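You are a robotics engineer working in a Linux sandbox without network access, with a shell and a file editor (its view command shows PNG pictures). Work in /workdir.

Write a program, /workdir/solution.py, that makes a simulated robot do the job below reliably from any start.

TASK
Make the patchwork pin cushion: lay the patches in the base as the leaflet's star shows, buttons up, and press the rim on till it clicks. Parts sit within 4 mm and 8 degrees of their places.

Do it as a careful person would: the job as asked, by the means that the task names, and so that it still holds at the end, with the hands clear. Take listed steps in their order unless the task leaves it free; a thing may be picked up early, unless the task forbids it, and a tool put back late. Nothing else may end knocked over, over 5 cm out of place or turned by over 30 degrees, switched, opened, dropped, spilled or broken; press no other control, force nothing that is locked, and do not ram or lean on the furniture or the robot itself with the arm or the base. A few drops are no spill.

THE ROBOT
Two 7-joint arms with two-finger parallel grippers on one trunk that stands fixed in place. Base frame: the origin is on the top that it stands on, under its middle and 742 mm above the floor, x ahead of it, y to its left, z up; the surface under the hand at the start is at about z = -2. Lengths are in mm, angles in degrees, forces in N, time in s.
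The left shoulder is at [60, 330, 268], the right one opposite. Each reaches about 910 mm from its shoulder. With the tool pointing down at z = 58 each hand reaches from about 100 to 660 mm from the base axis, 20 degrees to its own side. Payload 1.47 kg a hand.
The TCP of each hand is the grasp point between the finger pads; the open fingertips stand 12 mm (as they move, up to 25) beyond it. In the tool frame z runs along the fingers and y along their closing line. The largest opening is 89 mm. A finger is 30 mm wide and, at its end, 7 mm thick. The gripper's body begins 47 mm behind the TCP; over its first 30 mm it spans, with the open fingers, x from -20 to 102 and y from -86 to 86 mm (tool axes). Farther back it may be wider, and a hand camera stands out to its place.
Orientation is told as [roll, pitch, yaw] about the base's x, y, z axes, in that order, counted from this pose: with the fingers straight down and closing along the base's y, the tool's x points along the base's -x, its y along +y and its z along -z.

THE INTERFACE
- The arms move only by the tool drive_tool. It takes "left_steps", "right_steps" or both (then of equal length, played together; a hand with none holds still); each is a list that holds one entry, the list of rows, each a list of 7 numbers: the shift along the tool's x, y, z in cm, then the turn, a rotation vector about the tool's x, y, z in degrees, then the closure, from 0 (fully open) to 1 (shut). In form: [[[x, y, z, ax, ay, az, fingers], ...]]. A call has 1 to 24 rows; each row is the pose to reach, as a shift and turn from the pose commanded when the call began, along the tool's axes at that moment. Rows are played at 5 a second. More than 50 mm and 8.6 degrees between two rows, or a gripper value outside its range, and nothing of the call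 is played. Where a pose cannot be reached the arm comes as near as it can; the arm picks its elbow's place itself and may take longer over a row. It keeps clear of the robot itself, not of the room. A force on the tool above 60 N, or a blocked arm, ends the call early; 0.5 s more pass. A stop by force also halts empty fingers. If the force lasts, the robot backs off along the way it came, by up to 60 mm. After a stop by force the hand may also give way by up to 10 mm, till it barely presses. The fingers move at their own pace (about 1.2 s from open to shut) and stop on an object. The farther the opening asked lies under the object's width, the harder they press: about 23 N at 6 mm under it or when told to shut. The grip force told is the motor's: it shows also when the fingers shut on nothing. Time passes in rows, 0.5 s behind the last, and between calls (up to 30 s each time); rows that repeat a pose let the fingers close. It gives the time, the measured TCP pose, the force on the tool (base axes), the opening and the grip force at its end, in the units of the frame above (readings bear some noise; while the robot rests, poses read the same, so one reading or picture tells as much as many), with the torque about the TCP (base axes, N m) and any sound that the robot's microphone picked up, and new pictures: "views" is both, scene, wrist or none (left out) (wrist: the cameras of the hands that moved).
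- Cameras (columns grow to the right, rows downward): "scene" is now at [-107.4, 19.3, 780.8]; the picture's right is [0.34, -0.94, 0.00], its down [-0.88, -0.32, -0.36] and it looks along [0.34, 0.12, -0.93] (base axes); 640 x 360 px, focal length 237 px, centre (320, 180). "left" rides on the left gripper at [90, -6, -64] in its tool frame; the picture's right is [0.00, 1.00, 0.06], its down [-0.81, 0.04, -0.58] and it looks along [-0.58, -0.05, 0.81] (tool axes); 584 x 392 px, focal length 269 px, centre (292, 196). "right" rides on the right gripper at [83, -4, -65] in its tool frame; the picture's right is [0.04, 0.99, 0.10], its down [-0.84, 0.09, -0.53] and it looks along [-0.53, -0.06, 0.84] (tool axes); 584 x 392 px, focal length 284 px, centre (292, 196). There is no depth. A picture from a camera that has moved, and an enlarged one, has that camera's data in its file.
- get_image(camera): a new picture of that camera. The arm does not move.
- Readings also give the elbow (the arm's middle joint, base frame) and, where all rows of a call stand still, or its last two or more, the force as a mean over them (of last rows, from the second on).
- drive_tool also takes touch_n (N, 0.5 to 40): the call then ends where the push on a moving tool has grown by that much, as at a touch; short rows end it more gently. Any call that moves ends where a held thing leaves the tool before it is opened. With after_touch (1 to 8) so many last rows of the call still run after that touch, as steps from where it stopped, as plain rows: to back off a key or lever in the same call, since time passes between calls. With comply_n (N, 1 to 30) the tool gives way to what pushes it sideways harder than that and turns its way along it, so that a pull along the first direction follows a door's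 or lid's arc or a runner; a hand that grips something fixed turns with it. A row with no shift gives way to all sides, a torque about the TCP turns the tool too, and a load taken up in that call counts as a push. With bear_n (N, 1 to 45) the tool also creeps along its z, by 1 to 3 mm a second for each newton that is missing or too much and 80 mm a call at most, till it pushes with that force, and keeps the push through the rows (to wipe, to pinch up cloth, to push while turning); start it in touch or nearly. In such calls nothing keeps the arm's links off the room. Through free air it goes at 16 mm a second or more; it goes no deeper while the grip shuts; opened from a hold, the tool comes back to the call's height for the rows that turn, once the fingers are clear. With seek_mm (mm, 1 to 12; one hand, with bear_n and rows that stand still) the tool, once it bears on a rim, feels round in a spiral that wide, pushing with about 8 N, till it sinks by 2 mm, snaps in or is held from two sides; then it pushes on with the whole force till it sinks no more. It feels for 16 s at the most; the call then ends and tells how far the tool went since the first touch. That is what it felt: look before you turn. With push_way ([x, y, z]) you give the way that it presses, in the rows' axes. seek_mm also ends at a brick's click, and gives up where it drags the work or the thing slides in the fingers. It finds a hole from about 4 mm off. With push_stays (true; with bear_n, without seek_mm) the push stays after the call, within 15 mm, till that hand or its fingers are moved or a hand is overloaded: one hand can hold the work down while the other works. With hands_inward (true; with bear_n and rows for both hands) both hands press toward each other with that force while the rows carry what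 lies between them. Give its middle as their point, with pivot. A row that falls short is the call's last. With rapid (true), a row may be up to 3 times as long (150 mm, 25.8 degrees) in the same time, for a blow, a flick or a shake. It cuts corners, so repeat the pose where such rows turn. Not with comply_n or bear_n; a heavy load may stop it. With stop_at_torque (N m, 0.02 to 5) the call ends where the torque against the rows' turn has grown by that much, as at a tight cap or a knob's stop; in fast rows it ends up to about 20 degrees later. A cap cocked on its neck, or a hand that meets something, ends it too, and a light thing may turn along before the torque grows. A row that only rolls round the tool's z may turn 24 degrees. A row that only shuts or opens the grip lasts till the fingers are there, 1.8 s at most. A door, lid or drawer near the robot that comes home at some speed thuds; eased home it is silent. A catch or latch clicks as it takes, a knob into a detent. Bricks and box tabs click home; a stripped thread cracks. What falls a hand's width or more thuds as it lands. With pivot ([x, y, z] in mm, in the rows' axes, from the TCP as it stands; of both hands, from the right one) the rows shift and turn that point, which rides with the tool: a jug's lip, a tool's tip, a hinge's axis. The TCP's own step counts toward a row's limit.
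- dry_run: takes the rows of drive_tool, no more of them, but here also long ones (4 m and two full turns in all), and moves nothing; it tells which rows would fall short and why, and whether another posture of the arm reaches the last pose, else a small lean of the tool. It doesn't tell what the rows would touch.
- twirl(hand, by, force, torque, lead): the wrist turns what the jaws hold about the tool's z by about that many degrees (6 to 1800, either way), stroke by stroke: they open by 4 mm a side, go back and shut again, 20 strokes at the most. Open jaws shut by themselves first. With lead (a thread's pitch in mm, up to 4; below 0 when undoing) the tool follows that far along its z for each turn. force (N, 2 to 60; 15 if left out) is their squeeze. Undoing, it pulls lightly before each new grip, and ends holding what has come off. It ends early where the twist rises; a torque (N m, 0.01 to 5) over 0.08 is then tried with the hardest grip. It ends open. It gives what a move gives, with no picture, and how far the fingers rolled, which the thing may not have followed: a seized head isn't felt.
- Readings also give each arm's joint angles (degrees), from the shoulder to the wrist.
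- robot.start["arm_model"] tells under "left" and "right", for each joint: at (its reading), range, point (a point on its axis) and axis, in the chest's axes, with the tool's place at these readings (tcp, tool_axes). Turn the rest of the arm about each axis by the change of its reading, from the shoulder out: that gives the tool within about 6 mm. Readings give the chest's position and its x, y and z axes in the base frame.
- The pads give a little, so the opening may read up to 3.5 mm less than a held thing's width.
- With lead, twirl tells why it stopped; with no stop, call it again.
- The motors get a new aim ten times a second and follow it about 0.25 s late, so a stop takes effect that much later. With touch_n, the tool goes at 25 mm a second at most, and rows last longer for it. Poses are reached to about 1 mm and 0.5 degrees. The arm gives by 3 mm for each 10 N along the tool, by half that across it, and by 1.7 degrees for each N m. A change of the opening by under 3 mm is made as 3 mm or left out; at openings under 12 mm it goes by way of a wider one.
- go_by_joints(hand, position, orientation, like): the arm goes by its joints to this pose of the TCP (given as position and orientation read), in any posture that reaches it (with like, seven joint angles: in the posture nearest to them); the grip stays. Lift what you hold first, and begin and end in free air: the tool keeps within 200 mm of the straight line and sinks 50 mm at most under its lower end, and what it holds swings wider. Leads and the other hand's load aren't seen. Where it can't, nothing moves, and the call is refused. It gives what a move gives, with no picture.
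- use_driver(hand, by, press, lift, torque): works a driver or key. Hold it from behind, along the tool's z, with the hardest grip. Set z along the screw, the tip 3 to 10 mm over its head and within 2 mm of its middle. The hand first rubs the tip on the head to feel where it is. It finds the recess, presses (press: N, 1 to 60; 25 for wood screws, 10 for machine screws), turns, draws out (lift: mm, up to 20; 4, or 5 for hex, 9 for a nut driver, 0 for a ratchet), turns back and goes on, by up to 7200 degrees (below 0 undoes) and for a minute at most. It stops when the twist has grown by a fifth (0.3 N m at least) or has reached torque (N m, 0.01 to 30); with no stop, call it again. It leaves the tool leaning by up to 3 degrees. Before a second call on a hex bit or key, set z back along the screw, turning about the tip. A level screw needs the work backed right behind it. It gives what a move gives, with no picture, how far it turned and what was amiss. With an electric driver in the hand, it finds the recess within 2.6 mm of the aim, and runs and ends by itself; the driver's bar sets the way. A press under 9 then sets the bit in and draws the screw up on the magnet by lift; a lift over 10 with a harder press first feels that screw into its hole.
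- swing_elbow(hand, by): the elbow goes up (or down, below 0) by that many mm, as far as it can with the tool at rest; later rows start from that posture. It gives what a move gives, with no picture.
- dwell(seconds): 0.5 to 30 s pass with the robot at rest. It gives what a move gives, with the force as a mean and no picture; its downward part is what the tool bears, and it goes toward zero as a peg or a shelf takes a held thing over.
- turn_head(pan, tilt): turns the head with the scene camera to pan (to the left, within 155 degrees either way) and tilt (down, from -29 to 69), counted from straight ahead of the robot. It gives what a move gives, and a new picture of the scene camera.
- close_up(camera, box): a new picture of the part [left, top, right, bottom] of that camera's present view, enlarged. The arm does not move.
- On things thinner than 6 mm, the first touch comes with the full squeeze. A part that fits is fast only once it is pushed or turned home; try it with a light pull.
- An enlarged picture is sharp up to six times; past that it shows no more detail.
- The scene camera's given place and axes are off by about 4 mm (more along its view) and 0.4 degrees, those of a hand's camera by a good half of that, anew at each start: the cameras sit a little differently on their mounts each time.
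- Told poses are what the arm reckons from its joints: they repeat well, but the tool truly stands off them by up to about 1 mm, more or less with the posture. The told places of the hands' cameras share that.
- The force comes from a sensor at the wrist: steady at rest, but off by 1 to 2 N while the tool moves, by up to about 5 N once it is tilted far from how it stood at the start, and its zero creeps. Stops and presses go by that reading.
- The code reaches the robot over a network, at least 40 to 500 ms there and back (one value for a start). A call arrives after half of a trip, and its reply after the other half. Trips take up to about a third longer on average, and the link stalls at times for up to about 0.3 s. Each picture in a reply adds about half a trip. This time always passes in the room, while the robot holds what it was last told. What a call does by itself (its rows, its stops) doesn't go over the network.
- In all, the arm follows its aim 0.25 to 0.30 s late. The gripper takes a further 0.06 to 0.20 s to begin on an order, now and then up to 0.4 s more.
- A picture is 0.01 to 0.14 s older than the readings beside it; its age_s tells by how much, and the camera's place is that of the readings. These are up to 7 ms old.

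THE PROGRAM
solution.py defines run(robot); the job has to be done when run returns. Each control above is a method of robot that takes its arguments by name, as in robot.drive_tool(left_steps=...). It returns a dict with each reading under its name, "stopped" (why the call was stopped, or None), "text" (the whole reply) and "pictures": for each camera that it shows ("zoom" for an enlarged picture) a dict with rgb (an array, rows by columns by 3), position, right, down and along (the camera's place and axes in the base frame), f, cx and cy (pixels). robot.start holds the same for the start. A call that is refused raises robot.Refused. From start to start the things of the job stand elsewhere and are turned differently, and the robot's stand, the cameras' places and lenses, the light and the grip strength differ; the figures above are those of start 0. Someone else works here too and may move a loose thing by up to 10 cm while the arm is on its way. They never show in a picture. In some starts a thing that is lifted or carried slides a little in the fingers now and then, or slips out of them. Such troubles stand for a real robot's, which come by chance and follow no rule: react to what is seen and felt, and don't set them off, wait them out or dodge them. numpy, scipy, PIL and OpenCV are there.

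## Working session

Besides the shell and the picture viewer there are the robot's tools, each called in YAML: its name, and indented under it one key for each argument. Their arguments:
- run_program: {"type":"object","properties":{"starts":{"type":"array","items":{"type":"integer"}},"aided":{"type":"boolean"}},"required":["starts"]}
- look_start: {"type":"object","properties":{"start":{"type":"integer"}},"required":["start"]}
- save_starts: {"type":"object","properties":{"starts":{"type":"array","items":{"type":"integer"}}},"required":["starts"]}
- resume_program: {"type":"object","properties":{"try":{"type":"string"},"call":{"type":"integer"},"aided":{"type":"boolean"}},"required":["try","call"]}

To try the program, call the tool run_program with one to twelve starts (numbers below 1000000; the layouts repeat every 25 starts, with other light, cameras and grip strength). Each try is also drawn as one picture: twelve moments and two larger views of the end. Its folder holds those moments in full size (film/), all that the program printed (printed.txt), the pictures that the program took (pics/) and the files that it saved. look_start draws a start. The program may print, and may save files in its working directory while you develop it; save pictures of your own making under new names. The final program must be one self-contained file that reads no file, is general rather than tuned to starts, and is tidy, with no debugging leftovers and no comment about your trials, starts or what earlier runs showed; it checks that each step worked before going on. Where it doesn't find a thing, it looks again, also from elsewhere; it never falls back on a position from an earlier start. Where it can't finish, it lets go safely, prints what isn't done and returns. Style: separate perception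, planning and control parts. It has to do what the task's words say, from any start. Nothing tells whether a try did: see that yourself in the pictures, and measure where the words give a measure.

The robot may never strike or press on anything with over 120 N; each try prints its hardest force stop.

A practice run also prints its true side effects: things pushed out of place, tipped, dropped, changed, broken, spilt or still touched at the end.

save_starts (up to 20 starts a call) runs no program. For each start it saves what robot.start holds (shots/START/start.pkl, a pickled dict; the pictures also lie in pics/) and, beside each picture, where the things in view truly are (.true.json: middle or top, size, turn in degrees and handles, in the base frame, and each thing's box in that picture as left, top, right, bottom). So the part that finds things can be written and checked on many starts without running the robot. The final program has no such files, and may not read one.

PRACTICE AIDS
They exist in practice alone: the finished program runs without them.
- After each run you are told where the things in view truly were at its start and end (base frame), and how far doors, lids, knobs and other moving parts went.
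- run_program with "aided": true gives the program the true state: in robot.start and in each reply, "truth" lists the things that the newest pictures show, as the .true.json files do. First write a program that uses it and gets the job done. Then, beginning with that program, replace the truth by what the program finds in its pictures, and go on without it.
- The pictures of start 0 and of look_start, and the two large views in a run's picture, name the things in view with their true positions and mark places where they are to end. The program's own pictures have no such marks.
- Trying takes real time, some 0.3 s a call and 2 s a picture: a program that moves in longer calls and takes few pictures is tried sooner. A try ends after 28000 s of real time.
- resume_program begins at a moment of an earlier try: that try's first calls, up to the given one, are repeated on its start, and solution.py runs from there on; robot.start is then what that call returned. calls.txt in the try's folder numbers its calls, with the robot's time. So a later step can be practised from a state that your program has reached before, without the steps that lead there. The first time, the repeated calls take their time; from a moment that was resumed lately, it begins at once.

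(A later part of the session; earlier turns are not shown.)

run_program:
  starts: [1,2,4,6,7,8,9,10,11,12,13,15]
  aided: true

```text
start 1: the program ran to its end; ended at 543 s after 335 calls; force stops 0; side effects: none; picture: runs/022_start1/film.png
truly, at the start (base frame, mm): square patch middle [456.0, 30.0, 13.0], turned -73.0 degrees; square patch middle [224.0, 155.0, 13.0], turned -83.0 degrees; square patch middle [440.0, 114.0, 13.0], turned -74.0 degrees; square patch middle [322.0, 173.0, 13.0], turned -82.0 degrees; three-cornered patch middle [234.0, 81.0, 9.0], turned -75.0 degrees; three-cornered patch middle [303.0, -303.0, 9.0], turned -77.0 degrees; three-cornered patch middle [419.0, 198.0, 9.0], turned -82.0 degrees; three-cornered patch middle [332.0, 99.0, 9.0], turned -74.0 degrees; three-cornered patch middle [257.0, -11.0, 9.0], turned 97.0 degrees; three-cornered patch middle [328.0, -396.0, 9.0], turned 104.0 degrees; three-cornered patch middle [362.0, 9.0, 9.0], turned 99.0 degrees; three-cornered patch middle [479.0, -57.0, 9.0], turned 105.0 degrees; cushion rim middle [520.0, -388.0, 10.0], turned -70.0 degrees; pin cushion leaflet middle [660.0, 19.0, 125.0], turned -72.0 degrees; brown project board middle [386.0, -140.0, -3.0], turned -79.0 degrees; weighted cushion base middle [342.0, -149.0, 12.0], turned -79.0 degrees
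truly, at the end (base frame, mm): square patch middle [343.0, -147.0, 23.0], turned -80.0 degrees; square patch middle [400.0, -187.0, 23.0], turned -170.0 degrees; square patch middle [382.0, -91.0, 23.0], turned -80.0 degrees; square patch middle [303.0, -205.0, 23.0], turned -170.0 degrees; square patch middle [286.0, -108.0, 23.0], turned -79.0 degrees; three-cornered patch middle [356.0, -189.0, 19.0], turned -169.0 degrees; three-cornered patch middle [384.0, -134.0, 19.0], turned -79.0 degrees; three-cornered patch middle [301.0, -163.0, 19.0], turned 101.0 degrees; three-cornered patch middle [327.0, -107.0, 19.0], turned 11.0 degrees; three-cornered patch middle [339.0, -93.0, 19.0], turned -170.0 degrees; three-cornered patch middle [345.0, -201.0, 19.0], turned 10.0 degrees; three-cornered patch middle [396.0, -146.0, 19.0], turned 99.0 degrees; three-cornered patch middle [288.0, -150.0, 19.0], turned -79.0 degrees; cushion rim middle [343.0, -148.0, 20.0], turned -169.0 degrees
The pin cushion is made.

start 2: the program ran to its end; ended at 638 s after 369 calls; force stops 0; side effects: none; picture: runs/022_start2/film.png
truly, at the start (base frame, mm): square patch middle [469.0, 128.0, 14.0], turned -43.0 degrees; square patch middle [584.0, -333.0, 14.0], turned 74.0 degrees; square patch middle [400.0, -212.0, 14.0], turned 83.0 degrees; square patch middle [864.0, 228.0, 6.0], turned -107.0 degrees; square patch middle [487.0, -312.0, 14.0], turned 75.0 degrees; three-cornered patch middle [604.0, -261.0, 10.0], turned 82.0 degrees; three-cornered patch middle [687.0, 120.0, 10.0], turned 80.0 degrees; three-cornered patch middle [258.0, -273.0, 2.0], turned 41.0 degrees; three-cornered patch middle [506.0, -240.0, 10.0], turned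 83.0 degrees; three-cornered patch middle [617.0, -167.0, 10.0], turned -106.0 degrees; three-cornered patch middle [927.0, 301.0, 2.0], turned -23.0 degrees; three-cornered patch middle [513.0, -146.0, 10.0], turned -104.0 degrees; three-cornered patch middle [430.0, -39.0, 10.0], turned -98.0 degrees; cushion rim middle [515.0, 272.0, 11.0], turned -107.0 degrees; pin cushion leaflet middle [249.0, -12.0, 126.0], turned 82.0 degrees; brown project board middle [548.0, 2.0, -2.0], turned 78.0 degrees
truly, at the end (base frame, mm): square patch middle [592.0, -7.0, 24.0], turned -102.0 degrees; square patch middle [555.0, 51.0, 24.0], turned 78.0 degrees; square patch middle [534.0, -45.0, 24.0], turned 78.0 degrees; square patch middle [650.0, 30.0, 24.0], turned 168.0 degrees; square patch middle [630.0, -65.0, 24.0], turned 78.0 degrees; three-cornered patch middle [637.0, -9.0, 20.0], turned -102.0 degrees; three-cornered patch middle [595.0, 37.0, 20.0], turned -12.0 degrees; three-cornered patch middle [591.0, -51.0, 20.0], turned 168.0 degrees; three-cornered patch middle [548.0, -6.0, 20.0], turned 78.0 degrees; three-cornered patch middle [540.0, 11.0, 20.0], turned -102.0 degrees; three-cornered patch middle [611.0, 44.0, 20.0], turned 167.0 degrees; three-cornered patch middle [574.0, -59.0, 20.0], turned -12.0 degrees; three-cornered patch middle [644.0, -26.0, 20.0], turned 78.0 degrees; cushion rim middle [592.0, -7.0, 21.0], turned 168.0 degrees
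The pin cushion is made.

start 4: the program ran to its end; ended at 792 s after 454 calls; force stops 0; side effects: none; picture: runs/022_start4/film.png
truly, at the start (base frame, mm): square patch middle [412.0, 234.0, 13.0], turned -74.0 degrees; square patch middle [180.0, 359.0, 13.0], turned -84.0 degrees; square patch middle [396.0, 317.0, 13.0], turned -75.0 degrees; square patch middle [151.0, -221.0, 5.0], turned -132.0 degrees; square patch middle [279.0, 377.0, 13.0], turned -83.0 degrees; three-cornered patch middle [190.0, 285.0, 9.0], turned -76.0 degrees; three-cornered patch middle [258.0, -99.0, 9.0], turned -78.0 degrees; three-cornered patch middle [375.0, 402.0, 9.0], turned -83.0 degrees; three-cornered patch middle [288.0, 303.0, 9.0], turned -75.0 degrees; three-cornered patch middle [213.0, 193.0, 9.0], turned 96.0 degrees; three-cornered patch middle [192.0, -341.0, 1.0], turned -140.0 degrees; three-cornered patch middle [318.0, 213.0, 9.0], turned 98.0 degrees; three-cornered patch middle [435.0, 146.0, 9.0], turned 104.0 degrees; cushion rim middle [483.0, -205.0, 10.0], turned 37.0 degrees; pin cushion leaflet middle [620.0, 186.0, 125.0], turned -84.0 degrees; weighted cushion base middle [297.0, 55.0, 11.0], turned -80.0 degrees
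truly, at the end (base frame, mm): square patch middle [298.0, 55.0, 23.0], turned -79.0 degrees; square patch middle [258.0, -1.0, 23.0], turned -80.0 degrees; square patch middle [336.0, 113.0, 23.0], turned -80.0 degrees; square patch middle [355.0, 17.0, 23.0], turned -80.0 degrees; square patch middle [241.0, 95.0, 23.0], turned 10.0 degrees; three-cornered patch middle [256.0, 42.0, 19.0], turned 101.0 degrees; three-cornered patch middle [339.0, 71.0, 19.0], turned -79.0 degrees; three-cornered patch middle [312.0, 14.0, 19.0], turned -169.0 degrees; three-cornered patch middle [282.0, 97.0, 19.0], turned 10.0 degrees; three-cornered patch middle [352.0, 58.0, 19.0], turned 100.0 degrees; three-cornered patch middle [295.0, 108.0, 19.0], turned -171.0 degrees; three-cornered patch middle [300.0, 1.0, 19.0], turned 10.0 degrees; three-cornered patch middle [243.0, 52.0, 19.0], turned -79.0 degrees; cushion rim middle [298.0, 56.0, 20.0], turned 10.0 degrees
Setback: the right arm fell short
Setback: the right arm fell short
Setback: a red patch is not seen to lie flat
Setback: a red patch is not seen to lie flat
The pin cushion is made.

start 6: the program ran to its end; ended at 811 s after 550 calls; force stops 0; side effects: none; picture: runs/022_start6/film.png
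truly, at the start (base frame, mm): square patch middle [388.0, -101.0, 15.0], turned 82.0 degrees; square patch middle [545.0, -312.0, 15.0], turned 72.0 degrees; square patch middle [367.0, -183.0, 15.0], turned 81.0 degrees; square patch middle [919.0, 184.0, 7.0], turned 160.0 degrees; square patch middle [448.0, -287.0, 15.0], turned 73.0 degrees; three-cornered patch middle [568.0, -240.0, 11.0], turned 80.0 degrees; three-cornered patch middle [668.0, 136.0, 11.0], turned 78.0 degrees; three-cornered patch middle [350.0, -268.0, 11.0], turned 73.0 degrees; three-cornered patch middle [471.0, -215.0, 11.0], turned 81.0 degrees; three-cornered patch middle [585.0, -148.0, 11.0], turned -108.0 degrees; three-cornered patch middle [853.0, 323.0, 3.0], turned 2.0 degrees; three-cornered patch middle [482.0, -121.0, 11.0], turned -106.0 degrees; three-cornered patch middle [404.0, -11.0, 11.0], turned -100.0 degrees; cushion rim middle [519.0, 305.0, 12.0], turned 77.0 degrees; pin cushion leaflet middle [225.0, 4.0, 127.0], turned 77.0 degrees; brown project board middle [524.0, 24.0, -1.0], turned 76.0 degrees
truly, at the end (base frame, mm): square patch middle [568.0, 17.0, 25.0], turned 73.0 degrees; square patch middle [532.0, 73.0, 25.0], turned 76.0 degrees; square patch middle [508.0, -22.0, 25.0], turned 76.0 degrees; square patch middle [626.0, 49.0, 25.0], turned 75.0 degrees; square patch middle [602.0, -45.0, 25.0], turned 73.0 degrees; three-cornered patch middle [611.0, 10.0, 21.0], turned -105.0 degrees; three-cornered patch middle [523.0, 18.0, 21.0], turned 75.0 degrees; three-cornered patch middle [566.0, -25.0, 21.0], turned 163.0 degrees; three-cornered patch middle [571.0, 60.0, 21.0], turned -17.0 degrees; three-cornered patch middle [546.0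, -38.0, 21.0], turned -14.0 degrees; three-cornered patch middle [587.0, 63.0, 21.0], turned 163.0 degrees; three-cornered patch middle [517.0, 34.0, 21.0], turned -105.0 degrees; three-cornered patch middle [617.0, -7.0, 21.0], turned 73.0 degrees; cushion rim middle [519.0, 305.0, 12.0], turned 77.0 degrees
Setback: the rim is nowhere to be seen
Setback: a red patch is not where it was seen
Setback: a red patch does not go into its place
Setback: a yellow patch is not where it was seen
Setback: something lies in the middle of the star
Setback: something lies in the middle of the star
Setback: something lies in the middle of the star
Setback: something lies in the middle of the star
Setback: something lies in the middle of the star
Setback: something lies in the middle of the star
Setback: something lies in the middle of the star
Setback: something lies in the middle of the star
Setback: something lies in the middle of the star
Setback: something lies in the middle of the star
Setback: something lies in the middle of the star
Setback: something lies in the middle of the star
Setback: something lies in the middle of the star
Setback: something lies in the middle of the star
Setback: something lies in the middle of the star
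Not done: the rim has not clicked; parts not laid: 1 x yellow, 1 x rim.

start 7: the program ran to its end; ended at 3604 s after 1780 calls; force stops 0; side effects: none; picture: runs/022_start7/film.png
truly, at the start (base frame, mm): square patch middle [407.0, -120.0, 19.0], turned 90.0 degrees; square patch middle [595.0, -305.0, 19.0], turned 80.0 degrees; square patch middle [399.0, -205.0, 19.0], turned 89.0 degrees; square patch middle [887.0, 228.0, 11.0], turned -53.0 degrees; square patch middle [495.0, -295.0, 19.0], turned 81.0 degrees; three-cornered patch middle [606.0, -231.0, 15.0], turned 88.0 degrees; three-cornered patch middle [648.0, 157.0, 15.0], turned 86.0 degrees; three-cornered patch middle [396.0, -292.0, 15.0], turned 81.0 degrees; three-cornered patch middle [507.0, -221.0, 15.0], turned 89.0 degrees; three-cornered patch middle [680.0, -121.0, 7.0], turned 126.0 degrees; three-cornered patch middle [770.0, 274.0, 7.0], turned -74.0 degrees; three-cornered patch middle [504.0, -126.0, 15.0], turned -98.0 degrees; three-cornered patch middle [410.0, -30.0, 15.0], turned -92.0 degrees; cushion rim middle [478.0, 371.0, 15.0], turned -93.0 degrees; pin cushion leaflet middle [240.0, -73.0, 131.0], turned 85.0 degrees; brown project board middle [522.0, 24.0, 2.0], turned 84.0 degrees
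truly, at the end (base frame, mm): square patch middle [564.0, 17.0, 29.0], turned 85.0 degrees; square patch middle [524.0, 72.0, 29.0], turned 84.0 degrees; square patch middle [611.0, -34.0, 29.0], turned 84.0 degrees; square patch middle [621.0, 63.0, 29.0], turned 174.0 degrees; square patch middle [514.0, -24.0, 29.0], turned 84.0 degrees; three-cornered patch middle [607.0, 23.0, 25.0], turned -96.0 degrees; three-cornered patch middle [565.0, 59.0, 25.0], turned -5.0 degrees; three-cornered patch middle [569.0, -25.0, 25.0], turned 176.0 degrees; three-cornered patch middle [523.0, 17.0, 25.0], turned 85.0 degrees; three-cornered patch middle [621.0, 6.0, 25.0], turned 84.0 degrees; three-cornered patch middle [580.0, 73.0, 25.0], turned 174.0 degrees; three-cornered patch middle [513.0, 30.0, 25.0], turned -95.0 degrees; three-cornered patch middle [554.0, -34.0, 25.0], turned -6.0 degrees; cushion rim middle [478.0, 371.0, 15.0], turned -93.0 degrees
truly, parts that move: hole punch lever turns from 0 (shut) to 60 (open) degrees: -0 at the start, -0 to -0 on the way, -0 at the end
Setback: the rim is nowhere to be seen
Setback: the rim is nowhere to be seen
Setback: a red patch is not where it was seen
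Setback: a yellow patch is not where it was seen
Setback: a red patch is not where it was seen
Setback: a red patch is not where it was seen
Setback: a yellow patch is not where it was seen
Setback: the rim is nowhere to be seen
Setback: the rim is nowhere to be seen
Setback: the rim is nowhere to be seen
Setback: the rim is nowhere to be seen
Setback: the rim is nowhere to be seen
Setback: the rim is nowhere to be seen
Setback: a red patch is not seen to lie flat
Setback: a red patch lies otherwise than planned for
Setback: a red patch is not where it was seen
Setback: a red patch is not where it was seen
Setback: a yellow patch is not where it was seen
Setback: a red patch is not seen to lie flat
Setback: a red patch is not where it was seen
Setback: a cream patch is not where it was seen
Setback: a cream patch does not go into its place
Setback: a red patch is not where it was seen
Setback: a red patch lies otherwise than planned for
Setback: a red patch is not where it was seen
Setback: a red patch is nowhere to be seen
Setback: a red patch is nowhere to be seen
Setback: a red patch is nowhere to be seen
Setback: a red patch is nowhere to be seen
Setback: a red patch is nowhere to be seen
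Setback: a red patch is nowhere to be seen
Setback: a red patch is nowhere to be seen
Setback: a red patch is nowhere to be seen
Setback: a red patch is nowhere to be seen
Setback: a red patch is nowhere to be seen
Setback: a red patch is nowhere to be seen
Setback: stopped (right hand): the arm was blocked (arm near the robot's body); the commanded pose is now the measured one
Setback: a red patch is nowhere to be seen
Setback: a red patch is nowhere to be seen
Setback: a red patch is nowhere to be seen
Not done: the rim has not clicked; parts not laid: 1 x red, 1 x rim.

start 8: the program ran to its end; ended at 991 s after 521 calls; force stops 0; side effects: none; picture: runs/022_start8/film.png
truly, at the start (base frame, mm): square patch middle [390.0, 227.0, 12.0], turned -77.0 degrees; square patch middle [165.0, 364.0, 12.0], turned -87.0 degrees; square patch middle [379.0, 311.0, 12.0], turned -78.0 degrees; square patch middle [33.0, -214.0, 4.0], turned -54.0 degrees; square patch middle [264.0, 377.0, 12.0], turned -86.0 degrees; three-cornered patch middle [171.0, 290.0, 8.0], turned -79.0 degrees; three-cornered patch middle [219.0, -97.0, 8.0], turned -81.0 degrees; three-cornered patch middle [362.0, 397.0, 8.0], turned -86.0 degrees; three-cornered patch middle [270.0, 303.0, 8.0], turned -78.0 degrees; three-cornered patch middle [189.0, 197.0, 8.0], turned 93.0 degrees; three-cornered patch middle [122.0, -217.0, 0.0], turned 73.0 degrees; three-cornered patch middle [295.0, 211.0, 8.0], turned 95.0 degrees; three-cornered patch middle [408.0, 138.0, 8.0], turned 101.0 degrees; cushion rim middle [431.0, -176.0, 9.0], turned 101.0 degrees; pin cushion leaflet middle [569.0, 194.0, 124.0], turned -79.0 degrees; brown project board middle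 [311.0, 60.0, -5.0], turned -83.0 degrees
truly, at the end (base frame, mm): square patch middle [266.0, 56.0, 22.0], turned -82.0 degrees; square patch middle [321.0, 14.0, 22.0], turned -83.0 degrees; square patch middle [308.0, 110.0, 22.0], turned -83.0 degrees; square patch middle [226.0, 1.0, 22.0], turned -172.0 degrees; square patch middle [212.0, 97.0, 22.0], turned 7.0 degrees; three-cornered patch middle [280.0, 14.0, 18.0], turned -172.0 degrees; three-cornered patch middle [309.0, 68.0, 18.0], turned -82.0 degrees; three-cornered patch middle [224.0, 43.0, 18.0], turned 98.0 degrees; three-cornered patch middle [254.0, 98.0, 18.0], turned 8.0 degrees; three-cornered patch middle [322.0, 57.0, 18.0], turned 98.0 degrees; three-cornered patch middle [212.0, 56.0, 18.0], turned -83.0 degrees; three-cornered patch middle [267.0, 2.0, 18.0], turned 6.0 degrees; three-cornered patch middle [267.0, 110.0, 18.0], turned -173.0 degrees; cushion rim middle [267.0, 56.0, 19.0], turned -172.0 degrees
Setback: the left arm fell short
Setback: go_by_joints was refused: it found no way there; nothing moved
Setback: go_by_joints was refused: it found no way there; nothing moved
Setback: go_by_joints was refused: it found no way there; nothing moved
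Setback: the right arm fell short
Setback: the right arm fell short
Setback: a red patch is not seen to lie flat
Setback: a red patch is not seen to lie flat
The pin cushion is made.

start 9: the program ran to its end; ended at 2392 s after 1193 calls; force stops 0; side effects: none; picture: runs/022_start9/film.png
truly, at the start (base frame, mm): square patch middle [413.0, 198.0, 14.0], turned 30.0 degrees; square patch middle [582.0, -246.0, 14.0], turned 79.0 degrees; square patch middle [388.0, -141.0, 14.0], turned 88.0 degrees; square patch middle [900.0, 314.0, 6.0], turned 139.0 degrees; square patch middle [483.0, -234.0, 14.0], turned 80.0 degrees; three-cornered patch middle [595.0, -173.0, 10.0], turned 87.0 degrees; three-cornered patch middle [646.0, 213.0, 10.0], turned 85.0 degrees; three-cornered patch middle [383.0, -228.0, 10.0], turned 80.0 degrees; three-cornered patch middle [496.0, -161.0, 10.0], turned 88.0 degrees; three-cornered patch middle [601.0, -79.0, 10.0], turned -101.0 degrees; three-cornered patch middle [753.0, 302.0, 2.0], turned -116.0 degrees; three-cornered patch middle [495.0, -66.0, 10.0], turned -99.0 degrees; three-cornered patch middle [404.0, 34.0, 10.0], turned -93.0 degrees; cushion rim middle [467.0, 360.0, 11.0], turned 82.0 degrees; pin cushion leaflet middle [213.0, -3.0, 126.0], turned 89.0 degrees; weighted cushion base middle [562.0, 79.0, 12.0], turned 83.0 degrees
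truly, at the end (base frame, mm): square patch middle [562.0, 79.0, 24.0], turned -7.0 degrees; square patch middle [520.0, 133.0, 24.0], turned 82.0 degrees; square patch middle [508.0, 36.0, 24.0], turned 83.0 degrees; square patch middle [616.0, 120.0, 24.0], turned 173.0 degrees; square patch middle [604.0, 24.0, 24.0], turned 83.0 degrees; three-cornered patch middle [607.0, 80.0, 20.0], turned -97.0 degrees; three-cornered patch middle [519.0, 78.0, 20.0], turned 83.0 degrees; three-cornered patch middle [564.0, 35.0, 20.0], turned 173.0 degrees; three-cornered patch middle [561.0, 121.0, 20.0], turned -7.0 degrees; three-cornered patch middle [614.0, 65.0, 20.0], turned 84.0 degrees; three-cornered patch middle [575.0, 130.0, 20.0], turned 173.0 degrees; three-cornered patch middle [510.0, 91.0, 20.0], turned -95.0 degrees; three-cornered patch middle [548.0, 26.0, 20.0], turned -8.0 degrees; cushion rim middle [464.0, 328.0, 11.0], turned 83.0 degrees
Setback: the left arm fell short
Setback: a cream patch does not go into its place
Setback: the rim is nowhere to be seen
Setback: the rim is nowhere to be seen
Setback: the rim is nowhere to be seen
Setback: the rim is nowhere to be seen
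Setback: the rim is nowhere to be seen
Setback: the rim is nowhere to be seen
Setback: the rim is nowhere to be seen
Setback: the rim is nowhere to be seen
Setback: the rim lies otherwise than planned for
Setback: the rim does not go into its place
Setback: the rim does not go into its place
Setback: the rim does not go into its place
Setback: the rim does not go into its place
Setback: the rim does not go into its place
Setback: the rim does not go into its place
Setback: the rim does not go into its place
Not done: the rim has not clicked; parts not laid: 1 x rim.

start 10: the program ran to its end; ended at 636 s after 377 calls; force stops 0; side effects: none; picture: runs/022_start10/film.png
truly, at the start (base frame, mm): square patch middle [454.0, 160.0, 15.0], turned -85.0 degrees; square patch middle [251.0, 327.0, 15.0], turned -95.0 degrees; square patch middle [455.0, 245.0, 15.0], turned -86.0 degrees; square patch middle [-1.0, -224.0, 7.0], turned 86.0 degrees; square patch middle [351.0, 326.0, 15.0], turned -94.0 degrees; three-cornered patch middle [246.0, 253.0, 11.0], turned -87.0 degrees; three-cornered patch middle [180.0, -206.0, 3.0], turned 168.0 degrees; three-cornered patch middle [450.0, 332.0, 11.0], turned -94.0 degrees; three-cornered patch middle [346.0, 252.0, 11.0], turned -86.0 degrees; three-cornered patch middle [252.0, 158.0, 11.0], turned 85.0 degrees; three-cornered patch middle [96.0, -231.0, 3.0], turned 96.0 degrees; three-cornered patch middle [358.0, 158.0, 11.0], turned 87.0 degrees; three-cornered patch middle [460.0, 70.0, 11.0], turned 93.0 degrees; cushion rim middle [447.0, -304.0, 11.0], turned -5.0 degrees; pin cushion leaflet middle [647.0, 93.0, 127.0], turned -92.0 degrees; brown project board middle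 [353.0, 6.0, -2.0], turned -91.0 degrees
truly, at the end (base frame, mm): square patch middle [309.0, 7.0, 25.0], turned -90.0 degrees; square patch middle [259.0, -40.0, 25.0], turned 179.0 degrees; square patch middle [356.0, 56.0, 25.0], turned 179.0 degrees; square patch middle [356.0, -42.0, 25.0], turned -1.0 degrees; square patch middle [260.0, 56.0, 25.0], turned 179.0 degrees; three-cornered patch middle [302.0, 51.0, 21.0], turned -1.0 degrees; three-cornered patch middle [315.0, -36.0, 21.0], turned 180.0 degrees; three-cornered patch middle [264.0, 1.0, 21.0], turned 90.0 degrees; three-cornered patch middle [350.0, 14.0, 21.0], turned -90.0 degrees; three-cornered patch middle [361.0, -1.0, 21.0], turned 89.0 degrees; three-cornered patch middle [315.0, 61.0, 21.0], turned 179.0 degrees; three-cornered patch middle [300.0, -46.0, 21.0], turned -1.0 degrees; three-cornered patch middle [254.0, 14.0, 21.0], turned -91.0 degrees; cushion rim middle [308.0, 7.0, 22.0], turned 89.0 degrees
The pin cushion is made.

start 11: the program ran to its end; ended at 1106 s after 704 calls; force stops 0; side effects: none; picture: runs/022_start11/film.png
truly, at the start (base frame, mm): square patch middle [336.0, -167.0, 14.0], turned 36.0 degrees; square patch middle [296.0, -428.0, 14.0], turned 26.0 degrees; square patch middle [262.0, -210.0, 14.0], turned 35.0 degrees; square patch middle [906.0, -355.0, 6.0], turned -93.0 degrees; square patch middle [246.0, -341.0, 14.0], turned 27.0 degrees; three-cornered patch middle [363.0, -393.0, 10.0], turned 34.0 degrees; three-cornered patch middle [672.0, -292.0, 2.0], turned 61.0 degrees; three-cornered patch middle [190.0, -258.0, 10.0], turned 27.0 degrees; three-cornered patch middle [313.0, -307.0,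 10.0], turned 35.0 degrees; three-cornered patch middle [441.0, -341.0, 10.0], turned -154.0 degrees; three-cornered patch middle [890.0, -189.0, 2.0], turned -72.0 degrees; three-cornered patch middle [387.0, -249.0, 10.0], turned -152.0 degrees; three-cornered patch middle [411.0, -116.0, 10.0], turned -146.0 degrees; cushion rim middle [756.0, 4.0, 11.0], turned -9.0 degrees; pin cushion leaflet middle [357.0, 74.0, 126.0], turned 27.0 degrees; brown project board middle [520.0, -176.0, -3.0], turned 30.0 degrees
truly, at the end (base frame, mm): square patch middle [545.0, -214.0, 24.0], turned 30.0 degrees; square patch middle [527.0, -281.0, 24.0], turned 30.0 degrees; square patch middle [477.0, -197.0, 24.0], turned 30.0 degrees; square patch middle [610.0, -232.0, 24.0], turned -150.0 degrees; square patch middle [561.0, -148.0, 24.0], turned 30.0 degrees; three-cornered patch middle [510.0, -243.0, 20.0], turned 120.0 degrees; three-cornered patch middle [515.0, -181.0, 20.0], turned 30.0 degrees; three-cornered patch middle [570.0, -249.0, 20.0], turned -150.0 degrees; three-cornered patch middle [577.0, -187.0, 20.0], turned -60.0 degrees; three-cornered patch middle [493.0, -236.0, 20.0], turned -60.0 degrees; three-cornered patch middle [593.0, -194.0, 20.0], turned 120.0 degrees; three-cornered patch middle [522.0, -164.0, 20.0], turned -150.0 degrees; three-cornered patch middle [565.0, -265.0, 20.0], turned 30.0 degrees; cushion rim middle [544.0, -215.0, 21.0], turned -150.0 degrees; crank pencil sharpener crank middle [-88.0, 800.0, 106.0], turned to 0.0 degrees (shut 0.0, open 360.0); crank pencil sharpener middle [-116.0, 848.0, 58.0], turned -60.0 degrees
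truly, parts that move: crank pencil sharpener crank turns from 0 (shut) to 360 (open) degrees: 0 at the start, 0 to 0 on the way, 0 at the end; hole punch lever turns from 0 (shut) to 60 (open) degrees: -0 at the start, -0 to -0 on the way, -0 at the end
Setback: a blue patch lies otherwise than planned for
Setback: stopped in row 8 (right hand): the held thing left the tool; the commanded pose is now the measured one
Setback: a blue patch slipped out of the fingers
Setback: a red patch lies otherwise than planned for
Setback: a cream patch lies otherwise than planned for
Setback: a red patch is not seen to lie flat
Setback: the rim does not go into its place
Setback: a spot that looked bare is not
Setback: the rim slipped out of the fingers
Setback: the rim does not go into its place
Setback: the rim does not go into its place
Setback: the rim does not go into its place
Setback: the rim does not go into its place
The pin cushion is made.

start 12: the program ran to its end; ended at 2441 s after 1181 calls; force stops 0; side effects: none; picture: runs/022_start12/film.png
truly, at the start (base frame, mm): square patch middle [446.0, -163.0, 18.0], turned 90.0 degrees; square patch middle [634.0, -348.0, 18.0], turned 80.0 degrees; square patch middle [438.0, -248.0, 18.0], turned 89.0 degrees; square patch middle [793.0, 200.0, 10.0], turned -134.0 degrees; square patch middle [534.0, -338.0, 18.0], turned 81.0 degrees; three-cornered patch middle [645.0, -274.0, 14.0], turned 88.0 degrees; three-cornered patch middle [686.0, 114.0, 14.0], turned 86.0 degrees; three-cornered patch middle [434.0, -335.0, 14.0], turned 81.0 degrees; three-cornered patch middle [545.0, -264.0, 14.0], turned 89.0 degrees; three-cornered patch middle [648.0, -180.0, 14.0], turned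 -100.0 degrees; three-cornered patch middle [865.0, 316.0, 6.0], turned 98.0 degrees; three-cornered patch middle [542.0, -169.0, 14.0], turned -98.0 degrees; three-cornered patch middle [448.0, -73.0, 14.0], turned -92.0 degrees; cushion rim middle [523.0, 335.0, 14.0], turned -78.0 degrees; pin cushion leaflet middle [264.0, -44.0, 130.0], turned 90.0 degrees; brown project board middle [561.0, -19.0, 1.0], turned 84.0 degrees
truly, at the end (base frame, mm): square patch middle [609.0, -23.0, 28.0], turned 84.0 degrees; square patch middle [659.0, 21.0, 28.0], turned 84.0 degrees; square patch middle [560.0, -68.0, 28.0], turned 84.0 degrees; square patch middle [650.0, -77.0, 28.0], turned 174.0 degrees; square patch middle [562.0, 30.0, 28.0], turned 84.0 degrees; three-cornered patch middle [651.0, -20.0, 24.0], turned -95.0 degrees; three-cornered patch middle [605.0, 21.0, 24.0], turned -6.0 degrees; three-cornered patch middle [568.0, -25.0, 24.0], turned 85.0 degrees; three-cornered patch middle [601.0, -78.0, 24.0], turned -6.0 degrees; three-cornered patch middle [618.0, 30.0, 24.0], turned 174.0 degrees; three-cornered patch middle [553.0, -10.0, 24.0], turned -96.0 degrees; three-cornered patch middle [659.0, -36.0, 24.0], turned 84.0 degrees; cushion rim middle [523.0, 335.0, 14.0], turned -78.0 degrees
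truly, parts that move: hole punch lever turns from 0 (shut) to 60 (open) degrees: -0 at the start, -0 to -0 on the way, -0 at the end
Setback: stopped in row 6 (right hand): the held thing left the tool; the commanded pose is now the measured one
Setback: a blue patch slipped out of the fingers
Setback: a blue patch is not seen clearly in the fingers
Setback: a blue patch slipped out of the fingers
Setback: a cream patch is not where it was seen
Setback: a cream patch is not where it was seen
Setback: stopped in row 5 (left hand): the held thing left the tool; the commanded pose is now the measured one
Setback: a yellow patch slipped out of the fingers
Setback: a red patch is not seen to lie flat
Setback: a red patch is not where it was seen
Setback: a red patch is not where it was seen
Setback: a yellow patch is not where it was seen
Setback: a red patch is not where it was seen
Setback: a red patch is not where it was seen
Setback: a red patch is nowhere to be seen
Setback: a red patch is nowhere to be seen
Setback: a red patch is nowhere to be seen
Setback: a red patch is nowhere to be seen
Setback: a red patch is nowhere to be seen
Setback: a red patch is nowhere to be seen
Setback: a red patch is nowhere to be seen
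Setback: a red patch is nowhere to be seen
Setback: a red patch is nowhere to be seen
Setback: a red patch is nowhere to be seen
Setback: a red patch is nowhere to be seen
Setback: a red patch is nowhere to be seen
Setback: a red patch is nowhere to be seen
Setback: a red patch is nowhere to be seen
Setback: a red patch is nowhere to be seen
Not done: the rim has not clicked; parts not laid: 1 x red, 1 x rim.

start 13: the program ran to its end; ended at 2060 s after 1181 calls; force stops 0; side effects: none; picture: runs/022_start13/film.png
truly, at the start (base frame, mm): square patch middle [417.0, -161.0, 20.0], turned 90.0 degrees; square patch middle [604.0, -346.0, 20.0], turned 80.0 degrees; square patch middle [408.0, -246.0, 20.0], turned 89.0 degrees; square patch middle [890.0, 205.0, 12.0], turned 157.0 degrees; square patch middle [504.0, -336.0, 20.0], turned 81.0 degrees; three-cornered patch middle [615.0, -272.0, 15.0], turned 88.0 degrees; three-cornered patch middle [716.0, 113.0, 7.0], turned -81.0 degrees; three-cornered patch middle [405.0, -332.0, 15.0], turned 81.0 degrees; three-cornered patch middle [516.0, -262.0, 15.0], turned 89.0 degrees; three-cornered patch middle [619.0, -178.0, 15.0], turned -100.0 degrees; three-cornered patch middle [805.0, 233.0, 7.0], turned -135.0 degrees; three-cornered patch middle [513.0, -168.0, 15.0], turned -98.0 degrees; three-cornered patch middle [419.0, -70.0, 15.0], turned -92.0 degrees; cushion rim middle [508.0, 250.0, 16.0], turned -5.0 degrees; pin cushion leaflet middle [255.0, -57.0, 131.0], turned 85.0 degrees; brown project board middle [532.0, -17.0, 3.0], turned 84.0 degrees
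truly, at the end (base frame, mm): square patch middle [577.0, -22.0, 30.0], turned 82.0 degrees; square patch middle [534.0, 31.0, 30.0], turned 83.0 degrees; square patch middle [523.0, -65.0, 30.0], turned 84.0 degrees; square patch middle [631.0, 22.0, 30.0], turned 84.0 degrees; square patch middle [620.0, -75.0, 30.0], turned 83.0 degrees; three-cornered patch middle [574.0, 21.0, 25.0], turned -8.0 degrees; three-cornered patch middle [620.0, -19.0, 25.0], turned -96.0 degrees; three-cornered patch middle [577.0, -60.0, 34.0], turned 174.0 degrees; three-cornered patch middle [532.0, -23.0, 25.0], turned 84.0 degrees; three-cornered patch middle [565.0, -75.0, 25.0], turned -7.0 degrees; three-cornered patch middle [590.0, 32.0, 25.0], turned 174.0 degrees; three-cornered patch middle [524.0, -9.0, 25.0], turned -97.0 degrees; three-cornered patch middle [629.0, -34.0, 25.0], turned 82.0 degrees; cushion rim middle [493.0, 196.0, 16.0], turned -4.0 degrees
Setback: the left arm fell short
Setback: a red patch is not seen to lie flat
Setback: a yellow patch is not where it was seen
Setback: a red patch is not where it was seen
Setback: a yellow patch is not where it was seen
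Setback: the fingers did not come down on the rim as they should
Setback: a red patch is not seen to lie flat
Setback: a red patch does not go into its place
Setback: a red patch is not where it was seen
Setback: a red patch is not where it was seen
Setback: a red patch does not go into its place
Setback: a red patch is not where it was seen
Setback: a red patch is nowhere to be seen
Setback: a red patch is nowhere to be seen
Setback: a red patch is nowhere to be seen
Setback: a red patch is nowhere to be seen
Setback: a red patch is nowhere to be seen
Setback: a red patch is nowhere to be seen
Setback: a red patch is nowhere to be seen
Setback: a red patch is nowhere to be seen
Setback: a red patch is nowhere to be seen
Setback: a red patch is nowhere to be seen
Setback: a red patch is nowhere to be seen
Setback: a red patch is nowhere to be seen
Setback: a red patch is nowhere to be seen
Not done: the rim has not clicked; parts not laid: 1 x red, 1 x rim.

start 15: the program ran to its end; ended at 502 s after 286 calls; force stops 0; side effects: none; picture: runs/022_start15/film.png
truly, at the start (base frame, mm): square patch middle [342.0, -154.0, 15.0], turned 17.0 degrees; square patch middle [219.0, -387.0, 15.0], turned 7.0 degrees; square patch middle [259.0, -170.0, 15.0], turned 16.0 degrees; square patch middle [838.0, -504.0, 7.0], turned 36.0 degrees; square patch middle [200.0, -289.0, 15.0], turned 8.0 degrees; three-cornered patch middle [293.0, -376.0, 11.0], turned 15.0 degrees; three-cornered patch middle [740.0, -353.0, 3.0], turned 64.0 degrees; three-cornered patch middle [175.0, -192.0, 11.0], turned 8.0 degrees; three-cornered patch middle [274.0, -279.0, 11.0], turned 16.0 degrees; three-cornered patch middle [385.0, -352.0, 11.0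], turned -173.0 degrees; three-cornered patch middle [840.0, -397.0, 3.0], turned 144.0 degrees; three-cornered patch middle [364.0, -248.0, 11.0], turned -171.0 degrees; three-cornered patch middle [430.0, -130.0, 11.0], turned -165.0 degrees; cushion rim middle [742.0, -73.0, 12.0], turned -166.0 degrees; pin cushion leaflet middle [352.0, 35.0, 127.0], turned 9.0 degrees; brown project board middle [513.0, -223.0, -2.0], turned 11.0 degrees
truly, at the end (base frame, mm): square patch middle [342.0, -154.0, 15.0], turned 17.0 degrees; square patch middle [560.0, -210.0, 25.0], turned 100.0 degrees; square patch middle [465.0, -228.0, 25.0], turned 11.0 degrees; square patch middle [579.0, -306.0, 25.0], turned -79.0 degrees; square patch middle [483.0, -324.0, 25.0], turned 11.0 degrees; three-cornered patch middle [485.0, -282.0, 21.0], turned 100.0 degrees; three-cornered patch middle [558.0, -252.0, 21.0], turned -79.0 degrees; three-cornered patch middle [536.0, -303.0, 21.0], turned -169.0 degrees; three-cornered patch middle [508.0, -230.0, 21.0], turned 9.0 degrees; three-cornered patch middle [525.0, -322.0, 21.0], turned 11.0 degrees; three-cornered patch middle [840.0, -397.0, 3.0], turned 144.0 degrees; three-cornered patch middle [518.0, -213.0, 21.0], turned -170.0 degrees; three-cornered patch middle [467.0, -270.0, 21.0], turned -79.0 degrees; cushion rim middle [742.0, -73.0, 12.0], turned -166.0 degrees; crank pencil sharpener crank middle [260.0, 899.0, 107.0], turned to 0.0 degrees (shut 0.0, open 360.0); crank pencil sharpener middle [249.0, 953.0, 59.0], turned -79.0 degrees
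truly, parts that move: hole punch lever turns from 0 (shut) to 60 (open) degrees: -0 at the start, -0 to -0 on the way, -0 at the end; crank pencil sharpener crank turns from 0 (shut) to 360 (open) degrees: 0 at the start, 0 to 0 on the way, 0 at the end
Setback: stopped in row 1 (right hand): the held thing left the tool; the commanded pose is now the measured one
Setback: a cream patch is not where it was seen
Setback: the place is out of reach
Setback: the place is out of reach
Setback: the place is out of reach
Setback: the place is out of reach
Setback: the place is out of reach
Setback: the place is out of reach
Setback: the place is out of reach
Setback: the place is out of reach
Setback: the place is out of reach
Setback: the place is out of reach
Setback: the place is out of reach
Setback: the place is out of reach
Setback: the place is out of reach
Setback: the place is out of reach
Setback: the place is out of reach
Not done: the rim has not clicked; parts not laid: 1 x cream, 1 x yellow, 1 x rim.
```

```bash
cd /workdir && grep -n -B12 -A3 "PRINT" runs/022_start6/trace.txt | cut -c1-210 | head -150
```

```text
256-#322 496s plainly fit<524.8 12.4 12.0 y119.5 t0.0> s0.62 v1.00 fit<523.7 14.1 18.6 y119.7 t5.7> s0.70 v1.00
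257-#322 496s laid red fit<524.8 12.4 12.0 y119.5 t0.0> s0.62 v1.00 fit<524.8 12.4 12.0 y119.5 t0.0> s0.62 v1.00 [ 0.   1.3 -0. ] <-3.4 -0.2 -0.0 y-0.3 t0.0> 0.9
258-#322 496s plainly fit<588.8 64.1 12.0 y-150.0 t0.0> s0.69 v1.00 fit<589.8 65.7 5.6 y-149.8 t0.3> s0.75 v1.00
259-#322 496s laid cream fit<588.8 64.1 12.0 y-150.0 t0.0> s0.69 v1.00 fit<588.8 64.1 12.0 y-150.0 t0.0> s0.69 v1.00 [-1.7  0.4 -0. ] <0.2 0.1 -0.0 y-0.5 t0.0> 1.0
260-#324 499s look_out [350. 150.  15.] 34 ['rim']
261-#326 502s look_out [290. -90.  15.] 34 ['rim']
262-#328 505s look_out [350. 210.  15.] 32 ['rim']
263-#340 511s survey <225.4 1.1 -3.9 y76.9 t0.0> <224.6 0.1 -1.3 y76.9 t0.0> ['rim']
264-#343 534s look_out [320.  60.  15.] 34 ['rim']
265-#346 540s look_out [80.  0. 15.] 8 ['rim']
266-#353 551s look_out [ 170. -330.   15.] 15 ['rim']
267-#365 557s survey <225.6 1.1 -4.3 y76.9 t0.0> <224.6 0.0 -1.4 y76.9 t0.0> ['rim']
268:#365 557s PRINT Setback: the rim is nowhere to be seen
269-#368 581s base fit<567.5 13.5 2.1 y75.6 t0.0> s0.77 v0.60 <1.9 -1.6 0.2 y0.2 t0.0>
270-#368 581s plainly fit<567.2 12.9 12.1 y75.5 t0.0> s0.70 v1.00 fit<567.2 12.7 11.3 y75.5 t0.7> s0.71 v1.00
271-#368 581s laid yellow fit<567.2 12.9 12.1 y75.5 t0.0> s0.70 v1.00 fit<567.2 12.9 12.1 y75.5 t0.0> s0.70 v1.00 [-0.7  0.2 -0. ] <-0.2 0.2 -0.0 y0.2 t0.0> 1.0
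--
289-#368 581s laid blue fit<532.2 72.8 12.1 y73.0 t0.0> s0.57 v1.00 fit<532.2 72.8 12.1 y73.0 t0.0> s0.57 v1.00 [ 0.6  1.  -0. ] <-0.2 -0.1 0.0 y-2.4 t0.0> 1.0
290-#368 581s plainly fit<566.8 53.7 12.1 y30.5 t0.0> s0.58 v1.00 fit<567.4 54.5 10.8 y30.5 t4.1> s0.62 v1.00
291-#368 581s laid red fit<566.8 53.7 12.1 y30.5 t0.0> s0.58 v1.00 fit<566.8 53.7 12.1 y30.5 t0.0> s0.58 v1.00 [ 0.7  0.8 -0. ] <-0.4 0.1 -0.0 y-0.0 t0.0> 0.8
292-#368 581s plainly fit<525.6 14.3 12.1 y120.5 t0.0> s0.56 v1.00 fit<525.1 15.5 16.5 y120.1 t6.3> s0.69 v1.00
293-#368 581s laid red fit<525.6 14.3 12.1 y120.5 t0.0> s0.56 v1.00 fit<525.1 15.5 16.5 y120.1 t6.3> s0.69 v1.00 [ 0.2  2.6 -0. ] <1.1 0.8 0.0 y0.9 t0.0> 0.8
294-#368 581s plainly fit<590.5 65.6 12.1 y-149.7 t0.0> s0.68 v1.00 fit<590.9 66.8 6.7 y-149.6 t0.2> s0.72 v1.00
295-#368 581s laid cream fit<590.5 65.6 12.1 y-149.7 t0.0> s0.68 v1.00 fit<590.5 65.6 12.1 y-149.7 t0.0> s0.68 v1.00 [-1.7  0.6 -0. ] <0.2 -0.1 -0.0 y0.2 t0.0> 1.0
296-#370 583s base fit<567.2 13.6 1.6 y75.6 t0.0> s0.75 v0.49 <0.0 0.4 -0.6 y-0.0 t0.0>
297-#370 583s plainly fit<566.3 -29.2 11.6 y-149.7 t0.0> s0.59 v1.00 fit<565.4 -29.4 14.9 y-149.4 t5.6> s0.67 v1.00
298-#370 583s laid red fit<566.3 -29.2 11.6 y-149.7 t0.0> s0.59 v1.00 fit<566.3 -29.2 11.6 y-149.7 t0.0> s0.59 v1.00 [-3.6  0.1 -0. ] <-1.0 0.3 0.0 y-0.3 t0.0> 0.8
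299-#375 593s levels
300-#375 593s inspect red <566.3 -29.2 11.6 y-149.7 t0.0> fit<566.3 -29.2 11.6 y-149.7 t0.0> s0.00 v0.00
301:#375 593s PRINT Setback: a red patch is not where it was seen
302-#377 595s look_out [560. -30.  15.] 29 ['rim']
303-#379 597s levels fit<565.6 -29.5 11.6 y-149.7 t0.0> s0.57 v1.00
304-#379 597s plainly fit<565.6 -29.5 11.6 y-149.7 t0.0> s0.57 v1.00 fit<568.3 -25.5 12.9 y-147.6 t11.5> s0.63 v1.00
--
328-#416 638s plainly fit<565.1 -28.5 31.6 y-148.0 t0.4> s0.57 v0.67 fit<565.2 -28.3 31.1 y-148.3 t1.8> s0.55 v0.67
329-#416 638s load fit<565.1 -28.5 31.6 y-148.0 t0.4> s0.57 v0.67 <-0.2 0.5 0.0 y1.6 t0.0>
330-#417 638s base fit<566.1 13.1 1.8 y75.3 t0.0> s0.79 v0.36 <-0.1 -0.2 -0.2 y-0.0 t0.0>
331-#419 641s lower <-0.0 0.2 11.7 y0.2 t0.4> [ 0.1 -0.2  1.1]
332-#422 643s plainly fit<562.8 -27.6 31.7 y-150.3 t0.2> s0.59 v0.67 fit<562.4 -27.6 31.6 y-150.9 t1.0> s0.59 v0.67
333-#422 643s load fit<562.8 -27.6 31.7 y-150.3 t0.2> s0.59 v0.67 <0.4 -0.0 0.0 y-0.3 t0.0>
334-#423 643s base fit<565.9 13.1 1.9 y75.4 t0.0> s0.78 v0.39 <-0.0 0.2 0.0 y0.0 t0.0>
335-#425 646s lower <0.4 -0.3 8.7 y-0.2 t0.1> [ 0.1 -0.5  0.7]
336-#428 649s plainly fit<566.1 -26.9 32.7 y-149.2 t0.2> s0.58 v0.67 fit<567.4 -26.1 31.8 y-149.4 t0.9> s0.60 v0.72
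337-#428 649s load fit<566.1 -26.9 32.7 y-149.2 t0.2> s0.58 v0.67 <-0.3 0.1 -0.0 y0.6 t0.0>
338-#429 649s base fit<566.1 13.3 1.8 y75.3 t0.0> s0.80 v0.36 <0.2 -0.2 -0.1 y-0.0 t0.0>
339-#431 652s lower <-0.2 0.1 11.0 y-0.1 t0.1> [ 0.3 -0.9  1.1]
340:#432 653s PRINT Setback: a red patch does not go into its place
341-#439 666s lower <0.4 0.6 1.8 y-0.1 t0.2> [ 0.3 -0.2  1.6]
342-#443 670s levels fit<396.5 0.6 -6.2 y-54.2 t0.0> s0.55 v1.00 fit<400.0 -3.4 1.8 y-54.1 t0.0> s0.60 v1.00
343-#443 670s plainly fit<400.0 -3.4 1.8 y-54.1 t0.0> s0.60 v1.00 fit<400.4 -4.0 2.8 y-53.9 t0.7> s0.60 v1.00
--
382-#468 702s laid red fit<565.7 55.1 11.7 y28.2 t0.0> s0.64 v1.00 fit<565.7 55.1 11.7 y28.2 t0.0> s0.64 v1.00 [3.8 0.4 0. ] <2.5 1.9 0.0 y-2.2 t0.0> 0.9
383-#468 702s plainly fit<524.8 12.6 11.7 y119.5 t0.0> s0.65 v1.00 fit<522.2 14.0 14.2 y119.8 t5.3> s0.71 v1.00
384-#468 702s laid red fit<524.8 12.6 11.7 y119.5 t0.0> s0.65 v1.00 fit<524.8 12.6 11.7 y119.5 t0.0> s0.65 v1.00 [ 0.3  1.1 -0. ] <-2.3 -1.1 0.0 y-0.5 t0.0> 0.8
385-#468 702s plainly fit<590.4 65.4 11.7 y-152.6 t0.0> s0.69 v1.00 fit<591.3 66.9 4.7 y-152.0 t0.9> s0.76 v1.00
386-#468 702s laid cream fit<590.4 65.4 11.7 y-152.6 t0.0> s0.69 v1.00 fit<590.4 65.4 11.7 y-152.6 t0.0> s0.69 v1.00 [ 0.1 -1.1  0. ] <-2.5 -0.1 -0.0 y-2.7 t0.0> 1.0
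387-#468 702s plainly fit<568.0 -23.1 11.7 y-152.2 t0.0> s0.65 v1.00 fit<567.8 -22.5 9.5 y-151.9 t2.9> s0.69 v1.00
388-#468 702s laid red fit<568.0 -23.1 11.7 y-152.2 t0.0> s0.65 v1.00 fit<568.0 -23.1 11.7 y-152.2 t0.0> s0.65 v1.00 [ 4.8 -1.7  0. ] <3.7 0.9 -0.0 y-1.2 t0.0> 0.9
389-#470 704s base fit<565.4 12.1 1.7 y75.5 t0.0> s0.79 v0.52 <0.2 -0.1 -0.0 y0.0 t0.0>
390-#470 704s plainly fit<565.0 16.9 11.7 y73.5 t0.0> s0.69 v1.00 fit<565.0 16.5 8.6 y73.5 t1.1> s0.73 v1.00
391-#470 704s laid yellow fit<565.0 16.9 11.7 y73.5 t0.0> s0.69 v1.00 fit<565.0 16.9 11.7 y73.5 t0.0> s0.69 v1.00 [ 4.5  1.6 -0. ] <-0.0 0.0 -0.0 y-0.1 t0.0> 1.0
392-#472 706s levels
393-#472 706s inspect yellow <565.0 16.9 11.7 y73.5 t0.0> fit<565.0 16.9 11.7 y73.5 t0.0> s0.00 v0.00
394:#472 706s PRINT Setback: a yellow patch is not where it was seen
395-#475 709s base fit<565.9 12.3 2.1 y75.4 t0.0> s0.72 v0.53 <0.3 -0.5 0.4 y-0.1 t0.0>
396:#477 712s PRINT Setback: something lies in the middle of the star
397-#480 715s base fit<565.9 12.6 1.8 y75.4 t0.0> s0.73 v0.50 <0.2 0.1 -0.3 y0.0 t0.0>
398:#482 718s PRINT Setback: something lies in the middle of the star
399-#485 720s base fit<565.8 12.3 1.8 y75.4 t0.0> s0.72 v0.51 <-0.3 0.0 0.0 y-0.0 t0.0>
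400:#487 724s PRINT Setback: something lies in the middle of the star
401-#490 726s base fit<566.1 12.2 2.2 y75.4 t0.0> s0.71 v0.54 <0.0 -0.3 0.4 y-0.0 t0.0>
402:#492 730s PRINT Setback: something lies in the middle of the star
403-#495 733s base fit<565.8 12.7 2.3 y75.4 t0.0> s0.71 v0.50 <0.4 0.3 0.1 y0.0 t0.0>
404:#497 737s PRINT Setback: something lies in the middle of the star
405-#500 740s base fit<566.1 12.2 2.0 y75.4 t0.0> s0.71 v0.55 <-0.4 -0.4 -0.4 y-0.0 t0.0>
406:#502 743s PRINT Setback: something lies in the middle of the star
407-#505 745s base fit<565.8 12.8 1.4 y75.1 t0.0> s0.70 v0.50 <0.4 0.5 -0.6 y-0.2 t0.0>
408:#507 750s PRINT Setback: something lies in the middle of the star
409-#510 752s base fit<566.0 12.0 2.8 y75.3 t0.0> s0.72 v0.69 <-0.7 -0.5 1.4 y0.2 t0.0>
410:#512 756s PRINT Setback: something lies in the middle of the star
411-#515 758s base fit<565.8 12.3 1.7 y75.4 t0.0> s0.71 v0.50 <0.2 0.2 -1.2 y0.1 t0.0>
412:#517 763s PRINT Setback: something lies in the middle of the star
413-#520 765s base fit<565.7 12.2 1.7 y75.4 t0.0> s0.70 v0.50 <-0.1 0.1 0.1 y-0.0 t0.0>
414:#522 770s PRINT Setback: something lies in the middle of the star
415-#525 772s base fit<565.6 12.3 1.8 y75.4 t0.0> s0.70 v0.50 <0.0 0.1 0.0 y-0.0 t0.0>
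416:#527 776s PRINT Setback: something lies in the middle of the star
417-#530 779s base fit<566.4 12.0 2.3 y75.3 t0.0> s0.71 v0.57 <-0.1 -0.8 0.5 y-0.0 t0.0>
418:#532 783s PRINT Setback: something lies in the middle of the star
419-#535 786s base fit<565.8 12.2 1.5 y75.4 t0.0> s0.70 v0.50 <0.1 0.7 -0.7 y0.0 t0.0>
420:#537 790s PRINT Setback: something lies in the middle of the star
421-#540 793s base fit<565.8 12.3 1.5 y75.4 t0.0> s0.71 v0.50 <0.1 -0.0 -0.0 y0.0 t0.0>
422:#542 797s PRINT Setback: something lies in the middle of the star
423-#545 800s base fit<566.1 12.0 2.3 y75.4 t0.0> s0.69 v0.54 <-0.2 -0.3 0.7 y-0.0 t0.0>
424:#547 804s PRINT Setback: something lies in the middle of the star
425-#548 806s final False
426:#550 811s PRINT Not done: the rim has not clicked; parts not laid: 1 x yellow, 1 x rim.
```

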